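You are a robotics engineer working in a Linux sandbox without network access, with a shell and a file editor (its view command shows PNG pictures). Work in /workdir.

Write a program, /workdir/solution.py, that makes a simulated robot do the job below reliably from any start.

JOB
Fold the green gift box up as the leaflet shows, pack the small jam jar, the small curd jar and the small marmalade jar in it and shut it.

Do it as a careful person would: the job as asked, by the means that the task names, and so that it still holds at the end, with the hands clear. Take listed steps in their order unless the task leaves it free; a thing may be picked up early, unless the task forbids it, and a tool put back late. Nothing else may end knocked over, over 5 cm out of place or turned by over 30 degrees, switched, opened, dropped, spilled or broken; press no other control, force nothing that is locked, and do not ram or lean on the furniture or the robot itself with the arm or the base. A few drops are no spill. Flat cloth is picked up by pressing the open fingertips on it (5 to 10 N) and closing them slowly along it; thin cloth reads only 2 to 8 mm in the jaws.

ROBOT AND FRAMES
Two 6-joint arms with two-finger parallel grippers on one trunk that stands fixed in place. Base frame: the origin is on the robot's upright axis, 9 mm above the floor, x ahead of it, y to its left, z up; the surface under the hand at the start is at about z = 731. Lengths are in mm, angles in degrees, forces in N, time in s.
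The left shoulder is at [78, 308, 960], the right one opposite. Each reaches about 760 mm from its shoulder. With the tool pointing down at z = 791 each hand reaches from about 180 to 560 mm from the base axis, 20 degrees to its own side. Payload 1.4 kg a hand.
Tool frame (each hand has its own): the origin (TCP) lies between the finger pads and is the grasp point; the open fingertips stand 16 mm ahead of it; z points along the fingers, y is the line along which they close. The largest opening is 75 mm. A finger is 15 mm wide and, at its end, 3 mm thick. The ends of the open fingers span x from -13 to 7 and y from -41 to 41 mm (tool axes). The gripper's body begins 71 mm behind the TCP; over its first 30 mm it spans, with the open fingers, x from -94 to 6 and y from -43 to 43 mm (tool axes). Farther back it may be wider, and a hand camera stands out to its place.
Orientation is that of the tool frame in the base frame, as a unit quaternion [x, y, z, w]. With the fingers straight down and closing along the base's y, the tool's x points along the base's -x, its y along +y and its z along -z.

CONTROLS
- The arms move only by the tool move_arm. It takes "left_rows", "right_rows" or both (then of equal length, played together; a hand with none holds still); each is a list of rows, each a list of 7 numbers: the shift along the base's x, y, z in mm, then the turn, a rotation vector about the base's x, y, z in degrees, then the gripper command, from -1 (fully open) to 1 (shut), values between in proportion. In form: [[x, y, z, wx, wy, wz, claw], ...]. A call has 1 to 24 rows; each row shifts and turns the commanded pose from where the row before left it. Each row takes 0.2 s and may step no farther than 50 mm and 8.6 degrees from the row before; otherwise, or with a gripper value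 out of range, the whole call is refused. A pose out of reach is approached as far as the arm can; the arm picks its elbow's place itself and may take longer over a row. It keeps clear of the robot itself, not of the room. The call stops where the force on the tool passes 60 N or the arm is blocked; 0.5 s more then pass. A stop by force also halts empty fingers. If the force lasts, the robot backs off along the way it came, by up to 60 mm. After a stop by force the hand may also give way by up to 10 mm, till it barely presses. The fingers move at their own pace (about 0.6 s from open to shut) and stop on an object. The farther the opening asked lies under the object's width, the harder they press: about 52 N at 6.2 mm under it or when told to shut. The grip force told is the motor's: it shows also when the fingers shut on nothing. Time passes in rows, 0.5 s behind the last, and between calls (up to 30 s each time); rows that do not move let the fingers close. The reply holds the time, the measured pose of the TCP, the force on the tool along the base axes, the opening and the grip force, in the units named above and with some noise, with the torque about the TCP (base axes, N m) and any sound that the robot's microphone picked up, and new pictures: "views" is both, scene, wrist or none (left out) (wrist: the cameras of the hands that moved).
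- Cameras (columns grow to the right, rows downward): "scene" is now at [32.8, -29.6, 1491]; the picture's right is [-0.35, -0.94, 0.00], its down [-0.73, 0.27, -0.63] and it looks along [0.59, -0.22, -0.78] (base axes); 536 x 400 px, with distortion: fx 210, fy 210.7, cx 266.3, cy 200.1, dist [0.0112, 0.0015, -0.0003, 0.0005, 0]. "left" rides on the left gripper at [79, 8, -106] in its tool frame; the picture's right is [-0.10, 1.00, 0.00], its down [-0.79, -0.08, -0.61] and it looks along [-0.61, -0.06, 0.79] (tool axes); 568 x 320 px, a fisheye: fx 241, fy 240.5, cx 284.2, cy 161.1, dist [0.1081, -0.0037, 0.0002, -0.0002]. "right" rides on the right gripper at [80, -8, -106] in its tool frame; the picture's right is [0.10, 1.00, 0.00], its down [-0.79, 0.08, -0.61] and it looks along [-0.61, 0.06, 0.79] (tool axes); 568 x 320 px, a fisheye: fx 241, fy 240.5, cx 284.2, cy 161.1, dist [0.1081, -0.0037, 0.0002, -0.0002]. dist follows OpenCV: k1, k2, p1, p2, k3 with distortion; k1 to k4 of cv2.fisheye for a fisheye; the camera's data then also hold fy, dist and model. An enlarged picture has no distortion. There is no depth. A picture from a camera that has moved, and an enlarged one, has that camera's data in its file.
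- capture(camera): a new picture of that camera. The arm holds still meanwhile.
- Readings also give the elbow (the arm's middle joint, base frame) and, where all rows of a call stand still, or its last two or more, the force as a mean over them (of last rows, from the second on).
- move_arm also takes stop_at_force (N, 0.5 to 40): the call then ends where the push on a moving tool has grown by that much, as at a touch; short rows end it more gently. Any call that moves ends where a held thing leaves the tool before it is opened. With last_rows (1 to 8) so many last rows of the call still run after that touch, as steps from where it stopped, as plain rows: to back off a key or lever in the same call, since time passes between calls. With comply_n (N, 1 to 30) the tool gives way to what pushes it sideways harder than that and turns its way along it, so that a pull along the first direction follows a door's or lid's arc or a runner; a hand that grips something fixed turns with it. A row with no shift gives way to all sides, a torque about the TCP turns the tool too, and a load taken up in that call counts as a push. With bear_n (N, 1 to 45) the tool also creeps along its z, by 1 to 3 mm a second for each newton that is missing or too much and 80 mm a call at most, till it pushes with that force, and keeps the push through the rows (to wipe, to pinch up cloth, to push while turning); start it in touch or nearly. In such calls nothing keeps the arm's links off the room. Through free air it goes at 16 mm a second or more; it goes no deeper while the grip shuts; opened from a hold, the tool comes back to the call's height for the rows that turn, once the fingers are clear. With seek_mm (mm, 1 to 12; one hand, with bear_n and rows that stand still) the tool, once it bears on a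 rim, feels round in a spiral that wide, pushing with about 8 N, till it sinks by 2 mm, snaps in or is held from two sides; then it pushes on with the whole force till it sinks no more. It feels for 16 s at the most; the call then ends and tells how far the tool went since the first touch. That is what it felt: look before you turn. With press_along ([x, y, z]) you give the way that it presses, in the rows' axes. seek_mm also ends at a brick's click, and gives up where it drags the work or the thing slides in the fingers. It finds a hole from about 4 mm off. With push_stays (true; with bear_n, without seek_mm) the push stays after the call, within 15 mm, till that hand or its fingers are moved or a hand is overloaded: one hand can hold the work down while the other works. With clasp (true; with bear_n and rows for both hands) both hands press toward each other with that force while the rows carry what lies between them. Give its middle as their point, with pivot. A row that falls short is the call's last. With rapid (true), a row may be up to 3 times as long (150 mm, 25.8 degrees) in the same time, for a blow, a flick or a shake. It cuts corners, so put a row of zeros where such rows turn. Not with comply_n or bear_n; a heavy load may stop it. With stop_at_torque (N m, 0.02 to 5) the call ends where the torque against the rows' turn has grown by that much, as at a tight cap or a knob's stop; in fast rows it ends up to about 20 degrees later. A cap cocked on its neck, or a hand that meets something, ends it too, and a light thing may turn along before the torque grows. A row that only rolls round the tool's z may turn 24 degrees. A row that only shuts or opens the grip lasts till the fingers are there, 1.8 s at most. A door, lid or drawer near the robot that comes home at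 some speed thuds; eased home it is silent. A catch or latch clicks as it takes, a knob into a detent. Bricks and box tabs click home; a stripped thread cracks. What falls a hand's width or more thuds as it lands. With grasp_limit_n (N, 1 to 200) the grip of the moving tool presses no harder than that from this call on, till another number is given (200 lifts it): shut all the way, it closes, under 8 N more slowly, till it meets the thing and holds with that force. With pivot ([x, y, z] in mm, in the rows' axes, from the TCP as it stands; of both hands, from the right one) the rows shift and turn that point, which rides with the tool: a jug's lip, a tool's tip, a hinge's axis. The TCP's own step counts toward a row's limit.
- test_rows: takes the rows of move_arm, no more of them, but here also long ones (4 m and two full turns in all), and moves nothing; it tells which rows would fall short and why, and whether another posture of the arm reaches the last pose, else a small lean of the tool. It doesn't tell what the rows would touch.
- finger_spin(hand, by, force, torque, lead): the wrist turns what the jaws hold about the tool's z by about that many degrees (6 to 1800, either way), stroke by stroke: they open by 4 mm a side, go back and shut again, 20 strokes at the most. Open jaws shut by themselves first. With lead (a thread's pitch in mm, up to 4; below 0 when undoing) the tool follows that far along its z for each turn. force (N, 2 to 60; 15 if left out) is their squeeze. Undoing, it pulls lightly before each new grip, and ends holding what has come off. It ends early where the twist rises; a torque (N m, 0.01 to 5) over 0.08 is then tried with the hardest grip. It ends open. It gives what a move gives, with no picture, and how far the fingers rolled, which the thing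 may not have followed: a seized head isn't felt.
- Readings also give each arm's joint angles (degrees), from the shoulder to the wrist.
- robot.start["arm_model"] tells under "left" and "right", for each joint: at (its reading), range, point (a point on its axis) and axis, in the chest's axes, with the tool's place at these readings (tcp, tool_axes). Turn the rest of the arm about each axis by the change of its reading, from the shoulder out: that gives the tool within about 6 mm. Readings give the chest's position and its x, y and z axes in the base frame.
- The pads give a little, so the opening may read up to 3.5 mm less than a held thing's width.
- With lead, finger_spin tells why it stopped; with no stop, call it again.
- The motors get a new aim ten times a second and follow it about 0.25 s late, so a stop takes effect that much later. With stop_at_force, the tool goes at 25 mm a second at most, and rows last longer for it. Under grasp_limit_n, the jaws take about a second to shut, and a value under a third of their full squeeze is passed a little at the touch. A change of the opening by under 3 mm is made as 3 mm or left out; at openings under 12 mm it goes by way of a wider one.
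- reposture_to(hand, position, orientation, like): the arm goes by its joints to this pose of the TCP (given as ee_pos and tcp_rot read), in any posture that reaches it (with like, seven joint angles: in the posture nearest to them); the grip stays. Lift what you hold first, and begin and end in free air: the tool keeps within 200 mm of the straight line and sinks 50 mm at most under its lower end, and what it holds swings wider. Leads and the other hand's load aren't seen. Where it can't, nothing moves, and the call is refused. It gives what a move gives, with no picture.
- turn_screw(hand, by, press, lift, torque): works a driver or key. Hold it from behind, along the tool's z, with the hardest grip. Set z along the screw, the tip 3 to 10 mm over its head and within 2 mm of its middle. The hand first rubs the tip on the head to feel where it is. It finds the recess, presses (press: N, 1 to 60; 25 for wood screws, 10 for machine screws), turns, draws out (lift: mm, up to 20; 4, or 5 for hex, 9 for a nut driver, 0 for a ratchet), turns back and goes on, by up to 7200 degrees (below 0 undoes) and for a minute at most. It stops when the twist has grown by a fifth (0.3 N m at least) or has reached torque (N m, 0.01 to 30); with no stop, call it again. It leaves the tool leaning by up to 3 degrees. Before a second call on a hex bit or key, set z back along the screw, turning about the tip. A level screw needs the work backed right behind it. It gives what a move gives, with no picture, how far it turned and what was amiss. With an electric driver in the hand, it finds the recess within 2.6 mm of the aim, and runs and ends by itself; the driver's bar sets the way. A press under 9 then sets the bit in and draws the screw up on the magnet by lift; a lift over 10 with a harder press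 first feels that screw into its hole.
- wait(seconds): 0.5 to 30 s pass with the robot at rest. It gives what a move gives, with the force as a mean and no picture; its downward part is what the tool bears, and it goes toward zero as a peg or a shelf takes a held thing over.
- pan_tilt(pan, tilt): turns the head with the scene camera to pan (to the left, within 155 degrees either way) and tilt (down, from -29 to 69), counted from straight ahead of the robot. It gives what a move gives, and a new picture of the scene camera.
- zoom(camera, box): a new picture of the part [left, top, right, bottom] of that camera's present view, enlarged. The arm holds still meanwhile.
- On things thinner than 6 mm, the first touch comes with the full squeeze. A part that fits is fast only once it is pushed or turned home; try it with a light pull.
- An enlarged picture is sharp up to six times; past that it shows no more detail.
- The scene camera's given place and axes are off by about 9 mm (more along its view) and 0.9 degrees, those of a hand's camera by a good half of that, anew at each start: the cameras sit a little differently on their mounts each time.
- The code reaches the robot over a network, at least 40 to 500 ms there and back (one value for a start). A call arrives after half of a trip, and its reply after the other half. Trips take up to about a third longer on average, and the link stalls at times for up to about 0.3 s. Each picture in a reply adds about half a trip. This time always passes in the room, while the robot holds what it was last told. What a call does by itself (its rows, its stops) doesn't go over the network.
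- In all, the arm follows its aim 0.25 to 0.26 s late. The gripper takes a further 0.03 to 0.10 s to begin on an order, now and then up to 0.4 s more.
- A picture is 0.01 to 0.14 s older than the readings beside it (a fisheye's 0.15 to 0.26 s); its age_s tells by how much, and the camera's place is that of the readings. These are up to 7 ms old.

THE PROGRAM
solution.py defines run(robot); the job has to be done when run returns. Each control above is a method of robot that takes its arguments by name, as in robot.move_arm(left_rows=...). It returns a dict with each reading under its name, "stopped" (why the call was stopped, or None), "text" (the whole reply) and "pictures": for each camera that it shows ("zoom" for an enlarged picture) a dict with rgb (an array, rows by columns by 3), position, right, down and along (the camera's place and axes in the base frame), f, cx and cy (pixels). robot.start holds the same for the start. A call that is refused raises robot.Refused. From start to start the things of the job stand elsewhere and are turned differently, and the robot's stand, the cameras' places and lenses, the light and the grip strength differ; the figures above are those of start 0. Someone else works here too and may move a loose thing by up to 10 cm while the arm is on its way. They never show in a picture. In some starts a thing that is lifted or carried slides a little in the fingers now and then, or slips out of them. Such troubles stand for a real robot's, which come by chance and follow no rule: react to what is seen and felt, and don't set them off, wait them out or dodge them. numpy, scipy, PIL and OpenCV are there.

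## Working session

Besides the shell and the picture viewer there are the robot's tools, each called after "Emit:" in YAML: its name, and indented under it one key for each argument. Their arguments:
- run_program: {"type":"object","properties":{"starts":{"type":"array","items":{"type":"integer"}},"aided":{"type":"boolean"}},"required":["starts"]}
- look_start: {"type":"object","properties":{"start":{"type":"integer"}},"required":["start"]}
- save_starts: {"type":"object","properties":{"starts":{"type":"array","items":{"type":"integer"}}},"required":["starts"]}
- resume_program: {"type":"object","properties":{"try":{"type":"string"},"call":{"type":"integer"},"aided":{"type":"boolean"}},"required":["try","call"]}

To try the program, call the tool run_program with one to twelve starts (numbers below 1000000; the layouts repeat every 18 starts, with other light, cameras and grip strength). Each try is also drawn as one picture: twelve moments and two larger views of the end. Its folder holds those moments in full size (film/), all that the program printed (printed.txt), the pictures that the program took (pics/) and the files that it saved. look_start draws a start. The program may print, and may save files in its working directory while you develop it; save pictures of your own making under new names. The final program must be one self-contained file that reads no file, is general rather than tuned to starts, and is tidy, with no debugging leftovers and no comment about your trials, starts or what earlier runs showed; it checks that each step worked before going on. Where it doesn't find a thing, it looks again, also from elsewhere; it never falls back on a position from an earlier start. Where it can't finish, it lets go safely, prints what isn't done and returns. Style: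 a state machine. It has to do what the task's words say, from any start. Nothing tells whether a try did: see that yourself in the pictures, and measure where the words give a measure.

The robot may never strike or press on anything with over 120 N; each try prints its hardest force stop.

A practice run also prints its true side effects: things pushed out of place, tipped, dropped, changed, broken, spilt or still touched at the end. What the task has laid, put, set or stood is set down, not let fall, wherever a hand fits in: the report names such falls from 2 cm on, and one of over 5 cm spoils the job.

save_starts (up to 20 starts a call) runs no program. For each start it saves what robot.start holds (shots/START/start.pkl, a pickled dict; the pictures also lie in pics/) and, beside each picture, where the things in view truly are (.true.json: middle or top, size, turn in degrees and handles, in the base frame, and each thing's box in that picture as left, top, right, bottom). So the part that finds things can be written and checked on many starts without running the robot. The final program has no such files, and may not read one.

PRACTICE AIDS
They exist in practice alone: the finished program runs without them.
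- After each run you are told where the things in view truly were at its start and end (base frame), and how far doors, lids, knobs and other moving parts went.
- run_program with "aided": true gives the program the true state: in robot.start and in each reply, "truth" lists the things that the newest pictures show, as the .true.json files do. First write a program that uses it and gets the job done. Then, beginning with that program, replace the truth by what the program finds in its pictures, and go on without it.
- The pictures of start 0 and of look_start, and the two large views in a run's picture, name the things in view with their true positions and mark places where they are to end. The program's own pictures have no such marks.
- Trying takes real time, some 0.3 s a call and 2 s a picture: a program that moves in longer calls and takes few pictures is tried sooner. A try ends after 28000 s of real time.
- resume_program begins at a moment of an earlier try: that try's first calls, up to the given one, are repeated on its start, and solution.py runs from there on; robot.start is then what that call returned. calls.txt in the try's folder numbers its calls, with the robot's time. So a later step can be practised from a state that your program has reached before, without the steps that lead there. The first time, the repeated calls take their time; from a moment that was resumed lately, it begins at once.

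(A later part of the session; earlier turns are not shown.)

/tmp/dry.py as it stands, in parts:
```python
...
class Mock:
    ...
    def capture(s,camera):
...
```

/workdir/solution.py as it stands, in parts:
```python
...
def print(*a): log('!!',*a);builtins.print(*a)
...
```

View /workdir/view/lv.png

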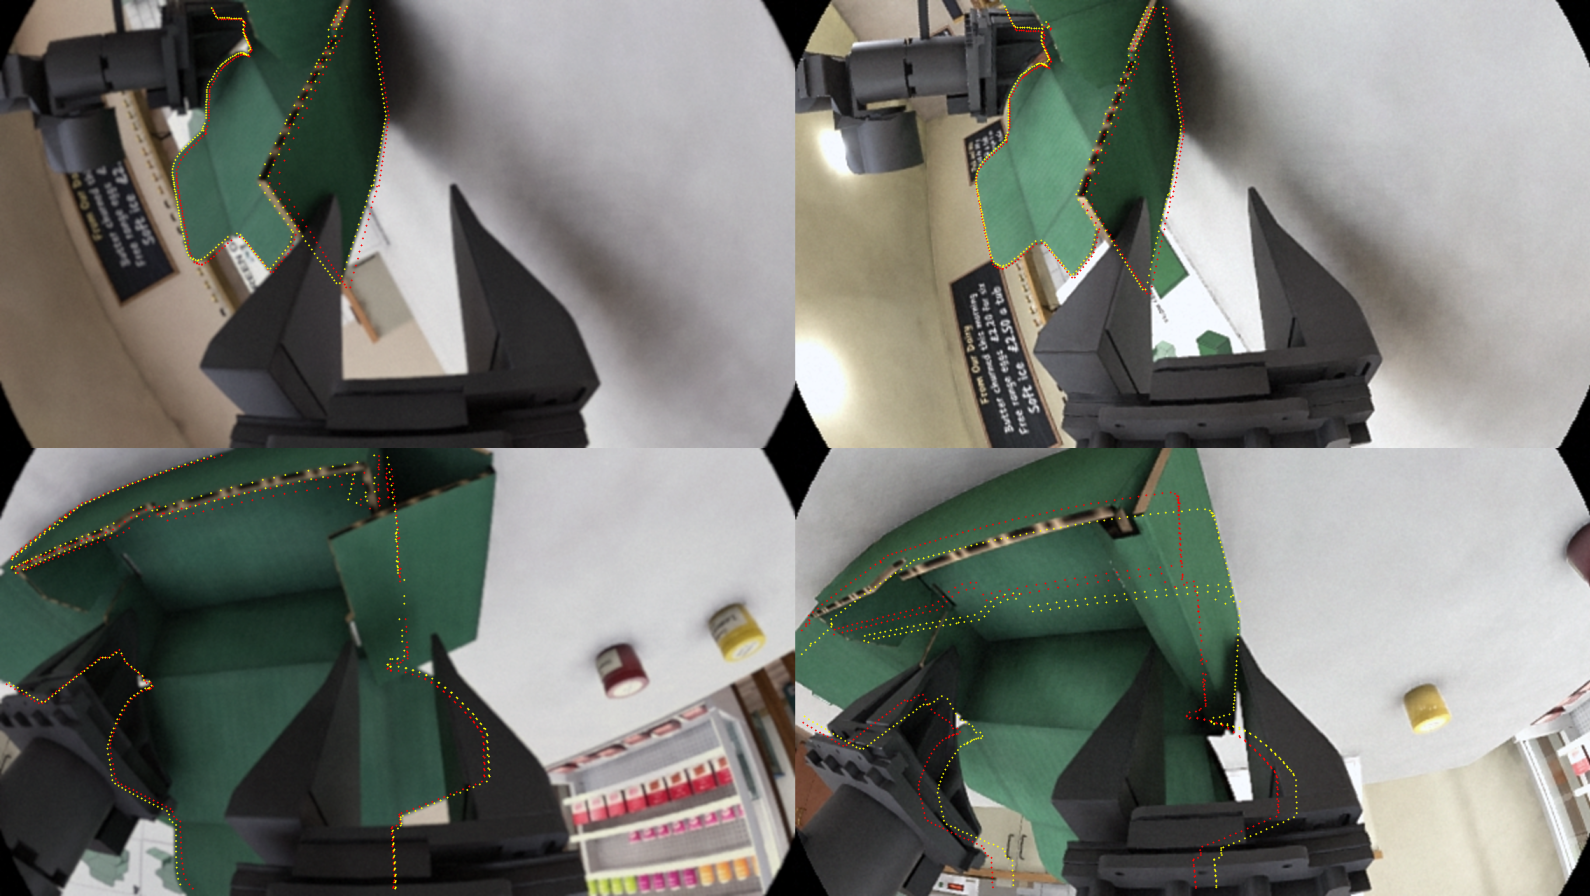

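```bash
cd /workdir && cat > dev/peek.py <<'E'
import numpy as np,cv2
def run(robot):
    T={};ims=[]
    for c in ('left','right','scene'):
        r=robot.capture(camera=c)
        T.update({t['name']:t for t in r.get('truth',[])})
        if c!='scene': ims.append(cv2.resize(r['pictures'][c]['rgb'],(795,448)))
    b=T['green gift box']['box'] if 'box' in T['green gift box'] else None
    p=r['pictures']['scene'];d=np.array(T['green gift box']['centre'])+(0,0,40)-p['position'];u=p['cx']+p['f']*(d@p['right'])/(d@p['along']);v=p['cy']+p['f']*(d@p['down'])/(d@p['along'])
    z=robot.zoom(camera='scene',box=[int(u-50),int(v-37),int(u+50),int(v+38)])['pictures']['zoom']['rgb']
    cv2.imwrite('/workdir/view/m.png',np.hstack([np.vstack(ims),cv2.resize(z,(896,672)).tolist()+[[[0,0,0]]*896]*224]).astype(np.uint8)[...,::-1])
    print(T['green gift box']['tilt'],{k[15:]:round(t['now']) for k,t in T.items() if 'now' in t})
E
cp dev/peek.py solution.py
```

```text
(no output)
```

Emit:
resume_program:
  try: "110_start12"
  call: 274
  aided: true

```text
start 12: the program ran to its end; ended at 499 s after 4 calls; force stops 0; side effects: preserves box right back ear is still touched; preserves box left inner is still touched; preserves box left dust is still touched; picture: runs/111_start12/film.png
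truly, at the start (base frame, mm): green gift box middle [408.0, 139.0, 745.0], turned -102.0 degrees; small jam jar middle [386.0, 398.0, 763.0], turned 126.0 degrees; green gift box inside top [412.0, 138.0, 746.0], turned -102.0 degrees; small curd jar middle [572.0, 314.0, 763.0], turned 104.0 degrees; small marmalade jar middle [629.0, -123.0, 763.0], turned 110.0 degrees; green gift box right front ear middle [304.0, 46.0, 745.0], turned to -0.0 degrees (shut 90.0, open 0.0); green gift box right inner wall middle [367.0, -51.0, 745.0], turned to -0.0 degrees (shut 90.0, open 0.0); green gift box right wall top middle [374.0, -18.0, 745.0], turned to -0.0 degrees (shut 90.0, open 0.0); green gift box right outer wall middle [381.0, 16.0, 745.0], turned to -0.0 degrees (shut 90.0, open 0.0); green gift box left front ear middle [352.0, 266.0, 745.0], turned to -0.0 degrees (shut 90.0, open 0.0); green gift box right back ear middle [464.0, 11.0, 745.0], turned to 0.0 degrees (shut 90.0, open 0.0); green gift box front wall middle [327.0, 156.0, 745.0], turned to 0.0 degrees (shut 90.0, open 0.0); green gift box left outer wall middle [434.0, 261.0, 745.0], turned to -0.0 degrees (shut 90.0, open 0.0); green gift box left wall top middle [441.0, 295.0, 745.0], turned to -0.0 degrees (shut 90.0, open 0.0); green gift box left inner wall middle [448.0, 328.0, 745.0], turned to -0.0 degrees (shut 90.0, open 0.0); green gift box back wall middle [489.0, 121.0, 745.0], turned to -0.0 degrees (shut 90.0, open 0.0)
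truly, at the end (base frame, mm): green gift box middle [400.0, -8.0, 745.0], turned -87.0 degrees; green gift box inside top [404.0, -7.0, 746.0], turned -87.0 degrees; small curd jar middle [598.0, 335.0, 763.0], turned 107.0 degrees; small marmalade jar middle [644.0, -264.0, 763.0], turned 96.0 degrees; green gift box right back ear middle [436.0, -94.0, 776.0], turned to 94.4 degrees (shut 90.0, open 0.0); green gift box left inner wall middle [396.0, 67.0, 779.0], turned to 57.6 degrees (shut 90.0, open 0.0); green gift box left outer wall middle [394.0, 86.0, 776.0], turned to 88.9 degrees (shut 90.0, open 0.0); green gift box left wall top middle [395.0, 83.0, 807.0], turned to 97.6 degrees (shut 90.0, open 0.0); green gift box right outer wall middle [407.0, -126.0, 763.0], turned to 36.3 degrees (shut 90.0, open 0.0); green gift box right front ear middle [375.0, -99.0, 776.0], turned to 90.0 degrees (shut 90.0, open 0.0); green gift box right wall top middle [409.0, -154.0, 784.0], turned to 1.2 degrees (shut 90.0, open 0.0); green gift box left front ear middle [364.0, 81.0, 776.0], turned to 89.3 degrees (shut 90.0, open 0.0); green gift box left lid wing middle [479.0, 86.0, 854.0], turned to 71.6 degrees (shut 90.0, open 0.0); green gift box back wall middle [453.0, -4.0, 776.0], turned to 86.4 degrees (shut 90.0, open 0.0); green gift box right inner wall middle [410.0, -181.0, 805.0], turned to 1.3 degrees (shut 90.0, open 0.0); green gift box right lid wing middle [502.0, -107.0, 836.0], turned to 0.1 degrees (shut 90.0, open 0.0)
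truly, parts that move: green gift box right front ear turns from 90 (shut) to 0 (open) degrees: -0 at the start, -77.7 to 172 on the way, 90 at the end; green gift box right inner wall turns from 90 (shut) to 0 (open) degrees: -0 at the start, -0 to 6.2 on the way, 1.3 at the end; green gift box right wall top turns from 90 (shut) to 0 (open) degrees: -0 at the start, -0 to 7 on the way, 1.2 at the end; green gift box right outer wall turns from 90 (shut) to 0 (open) degrees: -0 at the start, -0.1 to 81.7 on the way, 36.3 at the end; green gift box left front ear turns from 90 (shut) to 0 (open) degrees: -0 at the start, -77.7 to 171.9 on the way, 89.3 at the end; green gift box right back ear turns from 90 (shut) to 0 (open) degrees: 0 at the start, -71 to 168.1 on the way, 94.4 at the end; green gift box front wall turns from 90 (shut) to 0 (open) degrees: 0 at the start, 0 to 161.2 on the way, 87 at the end; green gift box left outer wall turns from 90 (shut) to 0 (open) degrees: -0 at the start, -0 to 88.9 on the way, 88.9 at the end
0 {'left back ear': 89, 'right back ear': 94, 'left inner wall': 58, 'left outer wall': 89, 'left wall top': 98, 'right outer wall': 36, 'right front ear': 90, 'right wall top': 1, 'left front ear': 89, 'left lid wing': 72, 'back wall': 86, 'right inner wall': 1, 'right lid wing': 0}
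```

View /workdir/view/m.png

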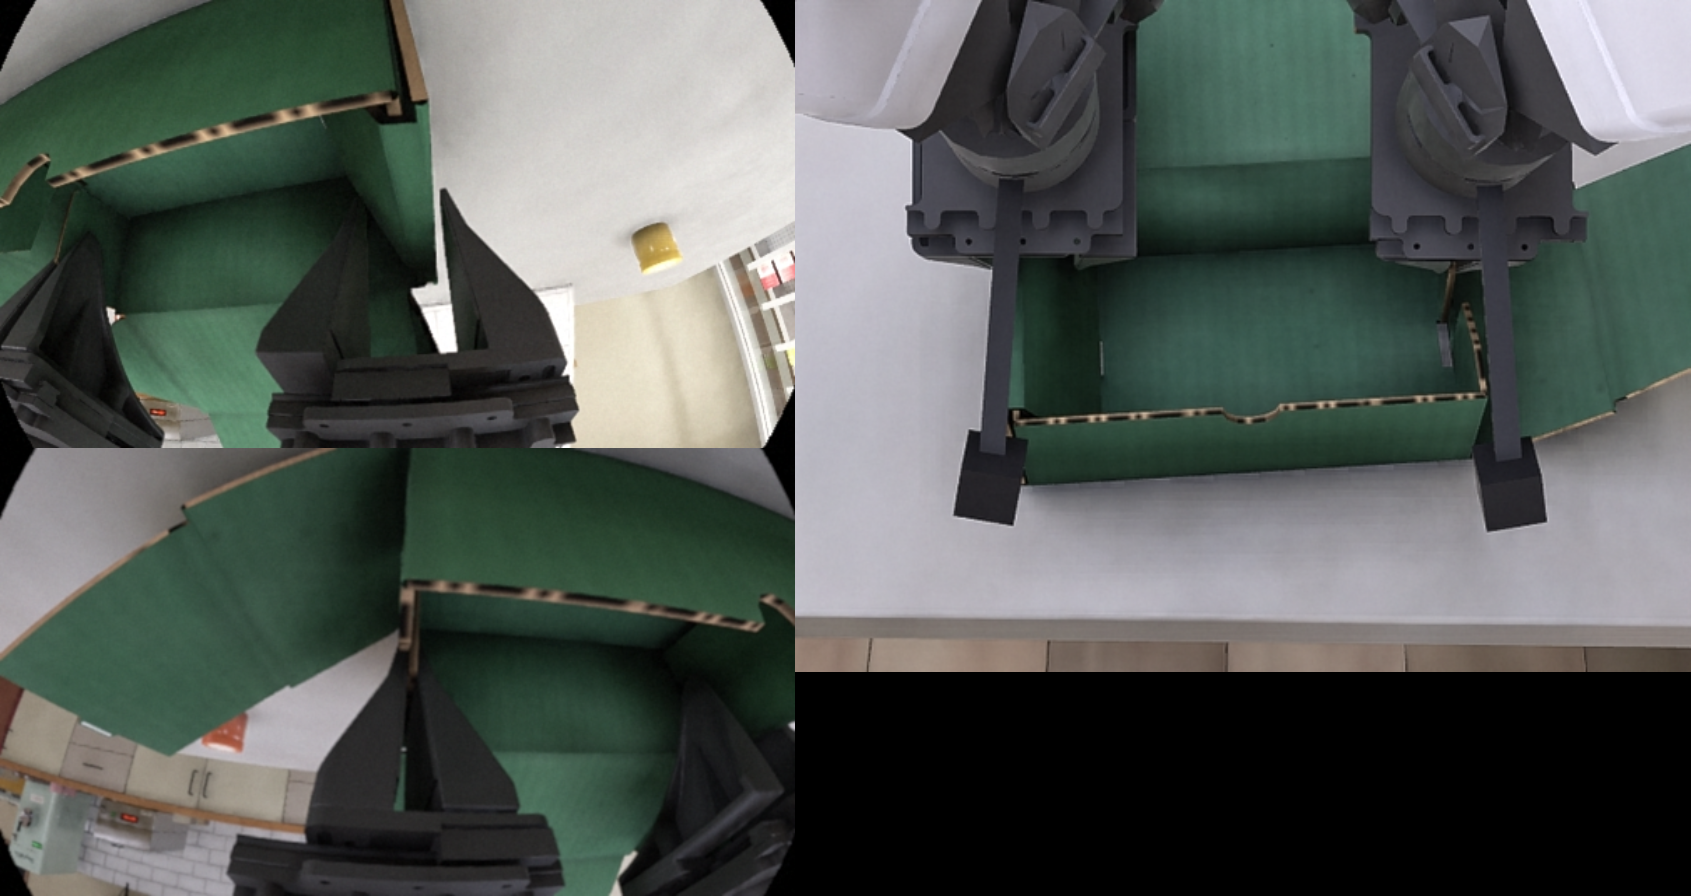

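```bash
cd /workdir && wc -l src/*.py && cat src/e_rig.py src/f_hands.py
```

```text
  189 src/a_geom.py
  101 src/b_cam.py
  132 src/c_arm.py
  146 src/d_see.py
  196 src/d_table.py
  307 src/e_rig.py
   88 src/f_hands.py
  187 src/g_plan.py
  359 src/h_walls.py
  183 src/i_jars.py
  179 src/j_lid.py
   95 src/k_main.py
 2162 total


# ---------------------------------------------------------------- where things truly are

class Estimate:
    """Kalman filter over the box's place, each arm's errors and the head camera's error."""

    BOX = slice(0, 4)  # x, y, table height, heading
    PART = {"left": slice(4, 22), "right": slice(22, 40), "scene": slice(40, 46)}
    # joint offsets, sag of three joints, fingertip shift, shoulder shift, shoulder turn
    ARM_SPREAD = [1, 1, 1, 3, 3, 3] + [0.7] * 3 + [1.2] * 3 + [7] * 3 + [0.6] * 3
    SLACK = vec(0.8, 0.8, 0.5, 0.15, 0.15, 0.15)  # the part of a camera's error that isn't modelled

    def __init__(self):
        self.values = np.r_[0, 0, TABLE_GUESS, np.zeros(43)]
        self.covariance = np.diag(vec(0, 0, 12, 0, *self.ARM_SPREAD * 2, 6, 6, 8, 0.6, 0.6, 0.6) ** 2)

    def box(self, values=None):
        x, y, z, angle = (self.values if values is None else values)[self.BOX]
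        return frame((x, y, z), turn(angle * Z))

    def box_may_have_moved(self, shift, angle):
        self.covariance[self.BOX, self.BOX] += np.diag(vec(shift, shift, 0, angle) ** 2)

    def true_pose(self, part, read, values=None):
        """The true pose of a hand, or of the head camera, that is read as given."""
        e = (self.values if values is None else values)[self.PART[part]]
        if part == "scene":
            return nudged(read, e)
        q = joints_for(part, read)
        if q is None:
            return read
        links = link_frames(part, q)
        hand = (links[5][:3, 3] + links[6][:3, 3]) / 2
        across = links[0][:3, 0]
        levers = [(hand - links[joint][:3, 3]) @ across / 400 for joint in (1, 2, 3)]
        q = q + e[:6] + vec(0, *(e[6:9] * levers), 0, 0)
        return frame(e[12:15]) @ about(SHOULDER[part], e[15:18]) @ link_frames(part, q)[-1] @ frame(e[9:12])

    def reading_for(self, hand, pose):
        """The reading at which the hand truly has the pose."""
        read = pose
        for _ in range(3):
            read = nudged(read, difference(pose, self.true_pose(hand, read)))
        return read

    def updated(self, view_of, fit):
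        """The estimate after a picture, that picture's camera in the box frame, and its fit.

        view_of(values) gives that camera, fit(camera, its covariance) fits it to the picture.
        """
        camera = view_of(self.values)
        jacobian = np.column_stack([difference(view_of(self.values + 0.01 * step), camera) / 0.01
                                    for step in np.eye(len(self.values))])
        prior = jacobian @ self.covariance @ jacobian.T + np.diag(self.SLACK ** 2)
        found = fit(camera, prior)
        gain = self.covariance @ jacobian.T @ np.linalg.inv(prior)
        covariance = self.covariance - gain @ (prior - found.covariance[:6, :6]) @ gain.T
        after = Estimate()
        after.values, after.covariance = self.values + gain @ found.change[:6], (covariance + covariance.T) / 2
        return after, nudged(camera, found.change), found


# ---------------------------------------------------------------- the robot

PICTURE_AGE = 0.4  # seconds after which a hand's camera shows where the hand has come to rest
LOAD_LEFT = 0.15  # the share of its push that an arm keeps when its aim is reset to its reading


class Goal(NamedTuple):
    """A pose of the fingertips in the box frame, an opening, and what to exert there (N, N m)."""
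    pose: np.ndarray
    opening: float = None
    push: np.ndarray = np.zeros(3)
    twist: np.ndarray = np.zeros(3)


def as_goal(goal):
    return goal if isinstance(goal, Goal) else Goal(goal)


class Rig:
    """The robot, moved and watched in the frame of the box."""

    def __init__(self, robot):
        self.robot = robot
        self.reply = robot.start
        self.estimate = Estimate()
        self.folds = dict.fromkeys(PANELS, 0.0)
        self.aim = {hand: self.reading(hand) for hand in HANDS}
        self.opening = {hand: self.width(hand) for hand in HANDS}
        self.goal = dict.fromkeys(HANDS)
        self.wanted = {hand: joints_for(hand, self.aim[hand]) for hand in HANDS}
        self.lead = {hand: np.zeros(6) for hand in HANDS}
        self.trim = {hand: np.zeros(6) for hand in HANDS}
        pictures = robot.start["pictures"]
        self.gains = {camera: white_balance(Picture(data)) for camera, data in pictures.items()}
        pictures = {camera: Picture(data, self.gains[camera]) for camera, data in pictures.items()}
        self.card = card_greenness(pictures.values())
        self.overview = pictures["scene"]
        self.nominal_mount = {hand: inverse(self.reading(hand)) @ pictures[hand].pose for hand in HANDS}
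        self.mount = {hand: calibrate_mount(pictures[hand], self.nominal_mount[hand], self.width(hand))[0]
                      for hand in HANDS}

    def call(self, control, **arguments):
        try:
            reply = getattr(self.robot, control)(**arguments)
        except self.robot.Refused as refusal:
            raise Trouble(f"{control} was refused: {refusal}") from refusal
        if "left_ee_pos" in reply:
            self.reply = reply
        return reply

    # -- what the arms feel

    def reading(self, hand):
        axes = Rotation.from_quat(self.reply[f"{hand}_tcp_rot"]).as_matrix()
        return frame(self.reply[f"{hand}_ee_pos"], axes) @ TIP

    def width(self, hand):
        return self.reply[f"{hand}_grip_width"]

    @property
    def box(self):
        return self.estimate.box()

    def pose_at(self, hand, read):
        """The hand's true pose in the box frame at a reading."""
        return inverse(self.box) @ nudged(self.estimate.true_pose(hand, read), self.trim[hand])

    def pose(self, hand):
        return self.pose_at(hand, self.reading(hand))

    def lag(self, hand):
        """From the fingertips to their goal."""
        return self.goal[hand].pose[:3, 3] - self.pose(hand)[:3, 3]

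    # -- moving

    def joints(self, hand, pose):
        """The joint readings at which the hand truly has the pose, leant a little where the arm needs it."""
        pose = nudged(self.box @ pose, -self.trim[hand])
        across = unit(np.cross(pose[:3, 3] - SHOULDER[hand], Z))
        for lean in sorted(range(-12, 13, 2), key=abs):
            q = joints_for(hand, self.estimate.reading_for(hand, about(pose[:3, 3], lean * across) @ pose))
            if q is not None and np.all((LOWEST < q) & (q < HIGHEST)) and q[2] > FOREARM_BEND + 18:
                return q
        raise Trouble(f"the {hand} hand can't reach its place")

    def aim_for(self, hand, goal):
        """What to command so that the soft joints, led by their friction, meet the goal."""
        q = self.joints(hand, goal.pose)
        step, self.wanted[hand] = q - self.wanted[hand], q
        self.lead[hand] += np.minimum(abs(step), 1) * (np.sign(step) * FRICTION - self.lead[hand])
        levers, axes = tip_levers(hand, q) @ self.box[:3, :3]
        return link_frames(hand, q + self.lead[hand] + (levers @ goal.push + axes @ goal.twist) / STIFFNESS)[-1]

    def move(self, paths, speed=150.0, rest=0, **options):
        """Moves hands together, each through its list of goals or poses; with None it waits a turn.

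        rest is a number of still rows at the end; options go to move_arm.
        """
        tracks = {hand: [(self.aim[hand], self.opening[hand])] for hand in paths}
        for goals in itertools.zip_longest(*paths.values()):
            legs, count = {}, 1
            for hand, goal in zip(paths, goals):
                aim, opening = before = tracks[hand][-1]
                if goal is not None:
                    goal = self.goal[hand] = as_goal(goal)
                    aim, opening = self.aim_for(hand, goal), opening if goal.opening is None else goal.opening
                legs[hand] = (*before, aim, opening)
                change = difference(aim, before[0])
                count = max(count, math.ceil(np.linalg.norm(change[:3]) / (0.2 * speed)),
                            math.ceil(np.linalg.norm(change[3:]) / min(7.0, speed / 10)))
            for hand, (a, was, b, now) in legs.items():
                tracks[hand] += [(between(a, b, t), was + (now - was) * t) for t in np.arange(1, count + 1) / count]
        steps = [dict(zip(paths, step)) for step in zip(*[track[1:] + track[-1:] * rest for track in tracks.values()])]
        while steps:
            del steps[:self.play(steps[:24], options)]

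    def play(self, steps, options):
        """Sends steps, each an aim and an opening for some hands, and returns how many of them were made."""
        rows = {f"{hand}_rows": [] for hand in steps[0]}
        for step in steps:
            for hand, (aim, self.opening[hand]) in step.items():
                before = self.aim[hand] @ inverse(TIP)
                change = difference(aim @ inverse(TIP), before)
                change /= max(1, np.linalg.norm(change[:3]) / 49, np.linalg.norm(change[3:]) / 8.5)
                claw = np.clip(1 - 2 * self.opening[hand] / FULL_OPENING, -1, 1)
                rows[f"{hand}_rows"].append(np.round([*change, claw], 4).tolist())
                self.aim[hand] = nudged(before, change) @ TIP
        reply = self.call("move_arm", **rows, **options)
        if not reply["stopped"] and "out of reach" not in reply["text"]:
            return len(steps)
        lost_touch = re.search(r"row (\d+).*left the tool", reply["stopped"] or "")
        count = max(1, int(lost_touch[1]) - 1) if lost_touch else 1
        for hand, (aim, _) in steps[count - 1].items():
            self.aim[hand] = between(self.reading(hand), aim, LOAD_LEFT if lost_touch else 0)
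        require(lost_touch, f"a move was stopped: {reply['stopped'] or 'out of reach'}")
        return count

    def go(self, hand, *goals, **options):
        self.move({hand: goals}, **options)

    def travel(self, goals, **options):
        """Takes hands through free air to their goals, turning each joint evenly and without sinking.

        Where they come to rest tells how far the robot's own aim has drifted from the one kept here.
        """
        paths = {}
        for hand, goal in goals.items():
            ends = self.pose(hand), as_goal(goal).pose
            postures = np.linspace(joints_for(hand, self.reading(hand)), self.joints(hand, ends[1]), 5)[1:-1]
            poses = [self.pose_at(hand, link_frames(hand, q)[-1]) for q in postures]
            lowest = min(end[2, 3] for end in ends)
            paths[hand] = [up(pose, max(0, lowest - pose[2, 3])) for pose in poses] + [goal]
        self.move(paths, speed=200, **options)
        for hand in goals:
            drift = difference(self.reading(hand), link_frames(hand, self.wanted[hand])[-1])
            size = np.linalg.norm(drift[:3])
            require(size < 30, f"something is in the {hand} arm's way")
            self.aim[hand] = nudged(self.aim[hand], drift * np.interp(size, (2, 8), (0.25, 0.9)))

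    def settle(self, *hands, tolerance=1.2):
        """Brings hands that are in free air closer to their goals."""
        for _ in range(4):
            off = [hand for hand in hands if np.linalg.norm(self.lag(hand)) > tolerance]
            if not off:
                return
            for hand in off:
                self.wanted[hand] = self.joints(hand, self.goal[hand].pose)
                self.lead[hand] += np.clip(self.wanted[hand] - joints_for(hand, self.reading(hand)), -1.5, 1.5)
            self.move({hand: [self.goal[hand]] for hand in off})

    # -- looking

    def picture(self, camera, control="capture", **arguments):
        if control != "pan_tilt":
            arguments["camera"] = camera
        if camera in HANDS:
            time.sleep(PICTURE_AGE)
        pictures = self.call(control, **arguments)["pictures"]
        return Picture(pictures["zoom" if control == "zoom" else camera], self.gains[camera], self.card)

    def close_up(self, points):
        """The head camera's enlarged picture of points in the base frame."""
        whole = self.overview
        pixels = whole.project(carry(inverse(self.head_camera(whole)), points))
        corners = np.clip([pixels.min(0) - 8, pixels.max(0) + 8], 0, (whole.width, whole.height))
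        return self.picture("scene", "zoom", box=corners.astype(int).ravel().tolist())

    def head_camera(self, picture):
        return self.estimate.true_pose("scene", picture.pose)

    def hand_camera(self, hand):
        return self.box @ self.pose(hand) @ self.mount[hand]

    def expect_box(self, shift, angle, place=None):
        """The box now stands at place, or where it stood, give or take shift and angle."""
        if place is not None:
            self.estimate.values[[0, 1, 3]] = *place[:2, 3], heading(place)
        self.estimate.box_may_have_moved(shift, angle)

    def look(self, camera, *free, doubt=5.0, otherwise=()):
        """Looks at the box and corrects its place, the camera's pose and the free folds.

        otherwise lists other folds that the box may have instead of the believed ones.
        """
        if camera == "scene":
            picture = self.close_up(carry(self.box, np.concatenate(box_outlines(self.folds))))
            read, mount = picture.pose, np.eye(4)
        else:
            picture = self.picture(camera)
            read, mount = picture.pose @ inverse(self.nominal_mount[camera]), self.mount[camera]
        doubts = {name: 2.0 for name, angle in self.folds.items() if angle} | dict.fromkeys(free, doubt)

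        def view_of(values):
            return inverse(self.estimate.box(values)) @ self.estimate.true_pose(camera, read, values) @ mount

        def trial(folds):
            def fit(pose, prior):
                whole = np.diag(np.r_[np.zeros(6), list(doubts.values())] ** 2)
                whole[:6, :6] = prior
                return fit_box(picture, pose, folds, list(doubts), whole)
            return (*self.estimate.updated(view_of, fit), folds)

        trials = [trial(self.folds | other) for other in ({}, *otherwise)]
        if max(found.share for _, _, found, _ in trials) < 0.7:
            self.expect_box(10, 5)
            trials.append(trial(dict(self.folds)))
        estimate, pose, found, folds = max(trials, key=lambda result: result[2].share)
        if found.share < 0.5:
            raise Trouble("the box doesn't look as it should")
        self.estimate, self.folds = estimate, folds
        for name, change in zip(doubts, found.change[6:]):
            self.folds[name] += change
        if camera in HANDS:
            self.trim[camera] = difference(self.box @ pose @ inverse(mount), estimate.true_pose(camera, read))
        return found

    def glance(self, hand, *free):
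        """Reads folds with a hand that is bent by its load, and so tells little about the box's place."""
        kept = copy.deepcopy((self.estimate, self.trim))
        self.expect_box(6, 2)
        with contextlib.suppress(Trouble):
            self.look(hand, *free, doubt=8)
        self.estimate, self.trim = kept


# ---------------------------------------------------------------- what the steps share
# Poses are written for the right hand and mirrored for the left.

def sided(hand, goal):
    if hand == "right":
        return goal
    if isinstance(goal, Goal):
        return Goal(sided(hand, goal.pose), goal.opening, goal.push * (-1, 1, 1), goal.twist * (1, -1, -1))
    return np.diag([-1.0, 1, 1, 1]) @ goal @ np.diag([1.0, -1, 1, 1])


def outward(hand, tip):
    """The heading from the hand's shoulder to a point of the base frame, and the distance."""
    x, y = tip[:2] - SHOULDER[hand][:2]
    return math.degrees(math.atan2(y, x)), math.hypot(x, y)


def leaning(hand, tip, lean, roll=0):
    """A pose in the base frame that leans toward the shoulder or, below 0, away from the trunk."""
    toe, _ = outward(hand, tip)
    return hand_pose(tip, toe + roll, -lean * vec(cos(toe), sin(toe)) if lean > 0 else (-lean, 0))


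def comfort(hand, pose):
    """How far the arm stays from the ends of its joints, from the trunk and from its own shoulder."""
    return min(joint_margin(hand, pose), trunk_gap(pose) - 15, outward(hand, backed(pose, 350)[:3, 3])[1] - 190)


def waypoint(rig, hand, tip):
    """A comfortable pose with the fingertips at a point of the box frame."""
    tip = carry(rig.box, tip)
    poses = [leaning(hand, tip, lean) for lean in sorted(range(-25, 66, 5), key=lambda lean: abs(lean - 8))]
    return inverse(rig.box) @ max(poses, key=lambda pose: min(comfort(hand, pose), 18))


def aside(rig, hand):
    """Where a hand waits, out of the head camera's view of the table."""
    side = 1 if hand == "left" else -1
    return inverse(rig.box) @ hand_pose((250, 440 * side, rig.box[2, 3] + 240), -45 * side)


def beside(hand):
    """Where a hand waits over its end of the box."""
    return sided(hand, hand_pose((190, -15, 140), 90, (22, -18)))


def press(rig, hand, pose, force):
    """Holds the box down with shut fingers."""
    rig.go(hand, Goal(up(pose, 80), 0), up(pose, 14))
    rig.look(hand)
    rig.go(hand, Goal(pose, push=-2 * Z), speed=30)
    require(abs(rig.lag(hand)[2]) < 8, f"the {hand} hand didn't land on the box")
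    rig.go(hand, Goal(pose, push=-force * Z), speed=100)
    rig.expect_box(4, 1)


def lift_off(rig, hand, height):
    pose = rig.pose(hand)
    rig.go(hand, pose, up(pose, 20), speed=60)
    rig.go(hand, up(pose, height))
    rig.expect_box(3, 1)


def let_go(rig, hand):
    pose = rig.pose(hand)
    rig.go(hand, pose, Goal(pose, 30), rest=1)
    rig.go(hand, backed(pose, 45), up(backed(pose, 45), 50))


def require_card(rig, hand):
    require(0.3 < rig.width(hand) < 9, f"the {hand} hand has missed the card")


def require_fold(rig, name, low, high):
    require(low < rig.folds[name] < high, f"the {name} panel stands at {rig.folds[name]:.0f} degrees")


def find_box_again(rig, *free):
    """Takes the hands aside and finds the box from the head."""
    rig.travel({hand: aside(rig, hand) for hand in HANDS})
    picture = rig.picture("scene")
    flat = max(map(abs, rig.folds.values())) < 40
    place = find_box(picture, rig.head_camera(picture), rig.folds, rig.box, *((500, 180) if flat else (170, 45)))
    require(place is not None, "the box isn't in view")
    rig.expect_box(10, 4, place)
    rig.look("scene", *free, doubt=20)
```

```bash
cd /workdir && cat src/g_plan.py src/k_main.py
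```

```text
# ---------------------------------------------------------------- where to work

class Plan(NamedTuple):
    """The long walls are raised with the lid toward the right; then the box is turned to face the robot."""
    sideways: np.ndarray
    facing: np.ndarray


FLAT_CORNERS = np.concatenate(box_outlines({}))
# Points of the box frame that need the table under them, and the room that the hands need.
SIDEWAYS_SUPPORT = at_height(both_halves([(60, -150), (75, -50), (75, 50), (50, 300)]), 0)
FACING_SUPPORT = at_height(both_halves([(93, -65), (93, 50)]), 0)
SIDEWAYS_LANE = at_height([(30, -190), (30, 435), (-80, 435), (-110, -190)], 0)
SIDEWAYS_ROOM = at_height(both_halves([(80, -190), (235, -50), (235, 50), (110, 420)]), 0)
FACING_ROOM = at_height(both_halves([(120, -130), (345, -80), (345, 70), (295, 115), (120, 240)]), 0)


def offset(place, other):
    """Distance and turn from one place of the box to another."""
    return np.linalg.norm((other - place)[:2, 3]), abs(wrap(heading(other) - heading(place)))


def blank_path(table, first, last):
    """Places through which the flat blank can slide without touching the leaflet."""
    distance, angle = offset(first, last)
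    path = [first]
    for share in np.linspace(0, 1, math.ceil(max(distance / 25, angle / 6)) + 1)[1:]:
        place = between(first, last, share)
        while table.leaflet_gap(carry(place, FLAT_CORNERS)).min() < 12:
            place = shifted(place, *(-3 * table.frame[:3, 0]))
        path.append(place)
    return path


def make_plan(table, blank):
    def best_place(wish, support, room):
        def place(change):
            return frame((*(wish[:2] + change[:2]), blank[2, 3]), turn((wish[2] + change[2]) * Z))

        def cost(change):
            lacking = (max(0, -table.margin(carry(place(change), support)).min())
                       + max(0, -table.leaflet_gap(carry(place(change), room)).min()))
            return np.sum((change / (30, 25, 4)) ** 2) + 2 * lacking

        changes = itertools.product(range(-40, 91, 10), range(-45, 46, 15), range(-9, 10, 3))
        return place(min(map(np.array, changes), key=cost))

    return Plan(best_place(vec(395, 0, -175), SIDEWAYS_SUPPORT, SIDEWAYS_ROOM),
                best_place(vec(420, 0, -90), FACING_SUPPORT, FACING_ROOM))


def work_area(table, blank, plan):
    """The outline of all that the blank and the hands sweep."""
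    points = [carry(place, FLAT_CORNERS) for place in blank_path(table, blank, plan.sideways)]
    points += [carry(between(plan.sideways, plan.facing, share), FACING_ROOM * (0.75 + 0.25 * share))
               for share in (0, 0.5, 1)] + [carry(plan.sideways, SIDEWAYS_LANE)]
    return list(map(hull, points))


def hull(points):
    return cv2.convexHull(points[:, :2].astype(np.float32))


def gap_to(area, point):
    return -max(cv2.pointPolygonTest(part, (float(point[0]), float(point[1])), True) for part in area)


# ---------------------------------------------------------------- sliding the flat blank
# Two fingertips glide on the table in opposite corners of the blank's outline and take it along.
# A corner is given as the place where a finger lands and the place where it then sits.

FRONT_CORNER, BACK_CORNER = vec((152, -67), (142, -57)), vec((152, 67), (142, 57))
WING_CORNER, FLAP_CORNER = vec((130, 123), (106, 118)), vec((93, 219), (82, 211))
NOTCH = vec((0, -123), (0, -108))
CORNER_PAIRS = [(a * (side, 1), b * (-side, 1)) for side in (1, -1) for pair in (
    (FRONT_CORNER, BACK_CORNER), (FRONT_CORNER, WING_CORNER), (FRONT_CORNER, FLAP_CORNER),
    (WING_CORNER, WING_CORNER), (NOTCH, WING_CORNER), (NOTCH, FLAP_CORNER)) for a, b in (pair, pair[::-1])]


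def gliding(hand, place, spot):
    tip = carry(place, (*spot, 0))
    toe, reach = outward(hand, tip)
    lean = max(0, reach - 465) / 4.3 - np.clip((290 - tip[0]) / 1.7, 0, 40)
    return leaning(hand, tip + 6 * abs(sin(lean)) * Z, lean, -toe)


def can_glide(table, pair, first, last, lean):
    """Whether the fingers get from place to place. One that is pushed ahead of its wrist would wedge."""
    tips = []
    for hand, (spot, _) in zip(HANDS, pair):
        pose = gliding(hand, last, spot)
        tips.append(pose[:3, 3])
        if (joint_margin(hand, pose) < 4 or pose[2, 2] > -cos(lean) or pose[0, 3] < 245
                or table.margin(tips[-1]) < 20 or table.leaflet_gap(carry(pose, HAND_CORNERS)).min() < 10):
            return False
        levers = tip_levers(hand, joints_for(hand, pose))[0]
        sinking, step = (levers[:, 2] / STIFFNESS) @ levers, carry(last, (*spot, 0)) - carry(first, (*spot, 0))
        if sinking @ step > sinking[2] * (0.42 * np.linalg.norm(step) + 1):
            return False
    return tips[0][1] - tips[1][1] > 215


class Slide(NamedTuple):
    remaining: float
    corners: dict
    path: list


def remoteness(place, target):
    return math.hypot(*vec(*offset(place, target)) * (1, 4))


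def possible_slides(table, blank, target, lean):
    """For the straight way, and for ways that pass nearer to the robot, the slide that gets farthest."""
    for detour in (0, 25, 60, 120):
        path, slides = blank_path(table, blank, shifted(target, -detour, 0, 0)), []
        for pair in CORNER_PAIRS:
            for count, (first, last) in enumerate(zip([blank] + path, path), 1):
                if table.margin(last[:3, 3]) < 60 or not can_glide(table, pair, first, last, lean):
                    break
                slides.append(Slide(remoteness(last, target), dict(zip(HANDS, pair)), path[:count]))
        if slides:
            yield min(slides, key=lambda slide: slide.remaining)


def best_slide(table, blank, target):
    """The most promising slide, with the fingers as upright as they can be; None if none gets nearer."""
    def prospect(slide):
        after = [following.remaining for following in possible_slides(table, slide.path[-1], target, lean)]
        return min(after + [slide.remaining]) + 0.2 * slide.remaining

    for lean in (17, 27, 38):
        slides = [slide for slide in possible_slides(table, blank, target, lean)
                  if slide.remaining < remoteness(blank, target) - 8]
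        if slides:
            return min(slides, key=prospect)
    return None


def spanned_by(a, b):
    """The frame on the table midway between two points, with x along them."""
    return frame((*(a + b) / 2, 0), turn(math.degrees(math.atan2(*(b - a)[::-1])) * Z))


def slide_blank(rig, corners, path):
    def pose(hand, place, seated):
        return inverse(rig.box) @ gliding(hand, place, corners[hand][seated])

    rig.travel({hand: Goal(up(pose(hand, rig.box, 0), 70), 0) for hand in HANDS})
    for hand in HANDS:
        rig.look(hand)
    require(offset(rig.box, path[0])[0] < 30, "the blank has moved")
    path[0] = rig.box
    rig.move({hand: [up(pose(hand, rig.box, 0), 12)] for hand in HANDS})
    rig.settle(*HANDS, tolerance=3)
    rig.move({hand: [Goal(pose(hand, rig.box, 0), push=-3 * Z)] for hand in HANDS}, speed=40)

    floor = {hand: -rig.lag(hand)[2] for hand in HANDS}

    def strokes(hand, places):
        poses = [rig.pose(hand)] + [pose(hand, place, 1) for place in places]
        for place, a, b in zip(places, poses, poses[1:]):
            way, inward = (b - a)[:3, 3] * (1, 1, 0), unit((b - pose(hand, place, 0))[:3, 3])
            way /= max(5, np.linalg.norm(way))
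            down = 2.8 - 0.8 * (rig.box[0, :3] @ way)
            yield Goal(up(b, floor[hand]), push=down * (way - Z) + (1.0 * inward if places[1:] else 1.2 * way))

    for places in (path[:1], path[1:], path[-1:]):
        rig.move({hand: list(strokes(hand, places)) for hand in HANDS}, speed=80, rest=1)
    place = (spanned_by(*(rig.pose(hand)[:2, 3] for hand in HANDS))
             @ inverse(spanned_by(*(corners[hand][1] for hand in HANDS))))
    rig.move({hand: [rig.pose(hand), up(rig.pose(hand), 15), up(rig.pose(hand), 80)] for hand in HANDS})
    rig.expect_box(10, 4, rig.box @ place)
    for hand in HANDS:
        rig.look(hand)


def place_blank(job):
    rig, target = job.rig, job.plan.sideways
    for _ in range(6):
        slide = remoteness(rig.box, target) > 22 and best_slide(job.table, rig.box, target)
        if not slide:
            break
        slide_blank(rig, slide.corners, slide.path)
    require(remoteness(rig.box, target) < 50, "the blank doesn't slide to its place")


# ---------------------------------------------------------------- the state machine

def survey(job):
    """Finds the blank and the table, and chooses where to fold."""
    rig = job.rig
    rig.overview = rig.picture("scene", "pan_tilt", pan=job.choice((0, 25, -25)), tilt=58)
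    rig.expect_box(0, 0, frame(450 * X))
    find_box_again(rig)
    for hand in HANDS:
        with contextlib.suppress(Trouble):
            rig.look(hand)
    picture = rig.picture("scene")
    job.table = Table(picture, rig.head_camera(picture), rig.box)
    job.plan = make_plan(job.table, rig.box)


def step_back(job):
    find_box_again(job.rig, "lid")
    require_fold(job.rig, "lid", 80, 100)


class State(Enum):
    SURVEY = "find the blank"
    CLEAR = "stand the jars aside"
    PLACE = "slide the blank within reach"
    EDGES = "lift the blank's edges off the table"
    FRONT = "raise the front wall"
    BACK = "raise the back wall"
    TURN = "turn the box to the front"
    EARS = "fold the ears in"
    SIDES = "raise the side walls"
    LEFT_ROLL = "roll the left side wall in"
    RIGHT_ROLL = "roll the right side wall in"
    PACK = "pack the jars"
    WINGS = "fold the lid's wings"
    FLAP = "fold the tuck flap"
    LID = "lower the lid with its wings inside"
    TUCK = "tuck the flap in"
    CHECK = "see that the lid stays shut"


ORDER = list(State)
ACTIONS = dict(zip(ORDER, (survey, clear_jars, place_blank, lift_edges, raise_front, raise_back, turn_box, fold_ears,
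                           raise_sides, roll_left_side, roll_right_side, pack_jars, fold_wings, fold_flap,
                           lower_lid, tuck_flap, step_back)))
TRIES = 4


class Job:
    """Runs the states in their order. A state that fails lets go, finds the box again and starts over."""

    def __init__(self, rig):
        self.rig = rig
        self.table = self.plan = None
        self.filled = []
        self.failures = Counter()
        self.state = None

    def choice(self, ways):
        """Another of the ways for each new try at a state."""
        return ways[self.failures[self.state] % len(ways)]

    def release(self):
        """Takes the load off both hands, opens them and draws them clear."""
        rig = self.rig
        for hand in HANDS:
            pose, opening = rig.pose(hand), min(FULL_OPENING, rig.width(hand) + 14)
            for goal in (pose, Goal(pose, opening), backed(pose, 50), up(backed(pose, 50), 70)):
                with contextlib.suppress(Trouble):
                    rig.go(hand, goal, speed=100, grasp_limit_n=200)

    def step(self, state):
        """Does the state's work and returns the next state, or None at the end."""
        self.state = state
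        try:
            if self.failures[state] and state is not State.SURVEY:
                find_box_again(self.rig)
            ACTIONS[state](self)
        except Trouble as trouble:
            print(f"Trying to {state.value}: {trouble}.")
            self.failures[state] += 1
            self.release()
            if self.failures[state] < TRIES:
                return state
            print("Not done:", "; ".join(left.value for left in ORDER[ORDER.index(state):]))
            return None
        return None if state is ORDER[-1] else ORDER[ORDER.index(state) + 1]


def run(robot):
    job, state = Job(Rig(robot)), State.SURVEY
    while state:
        state = job.step(state)
```

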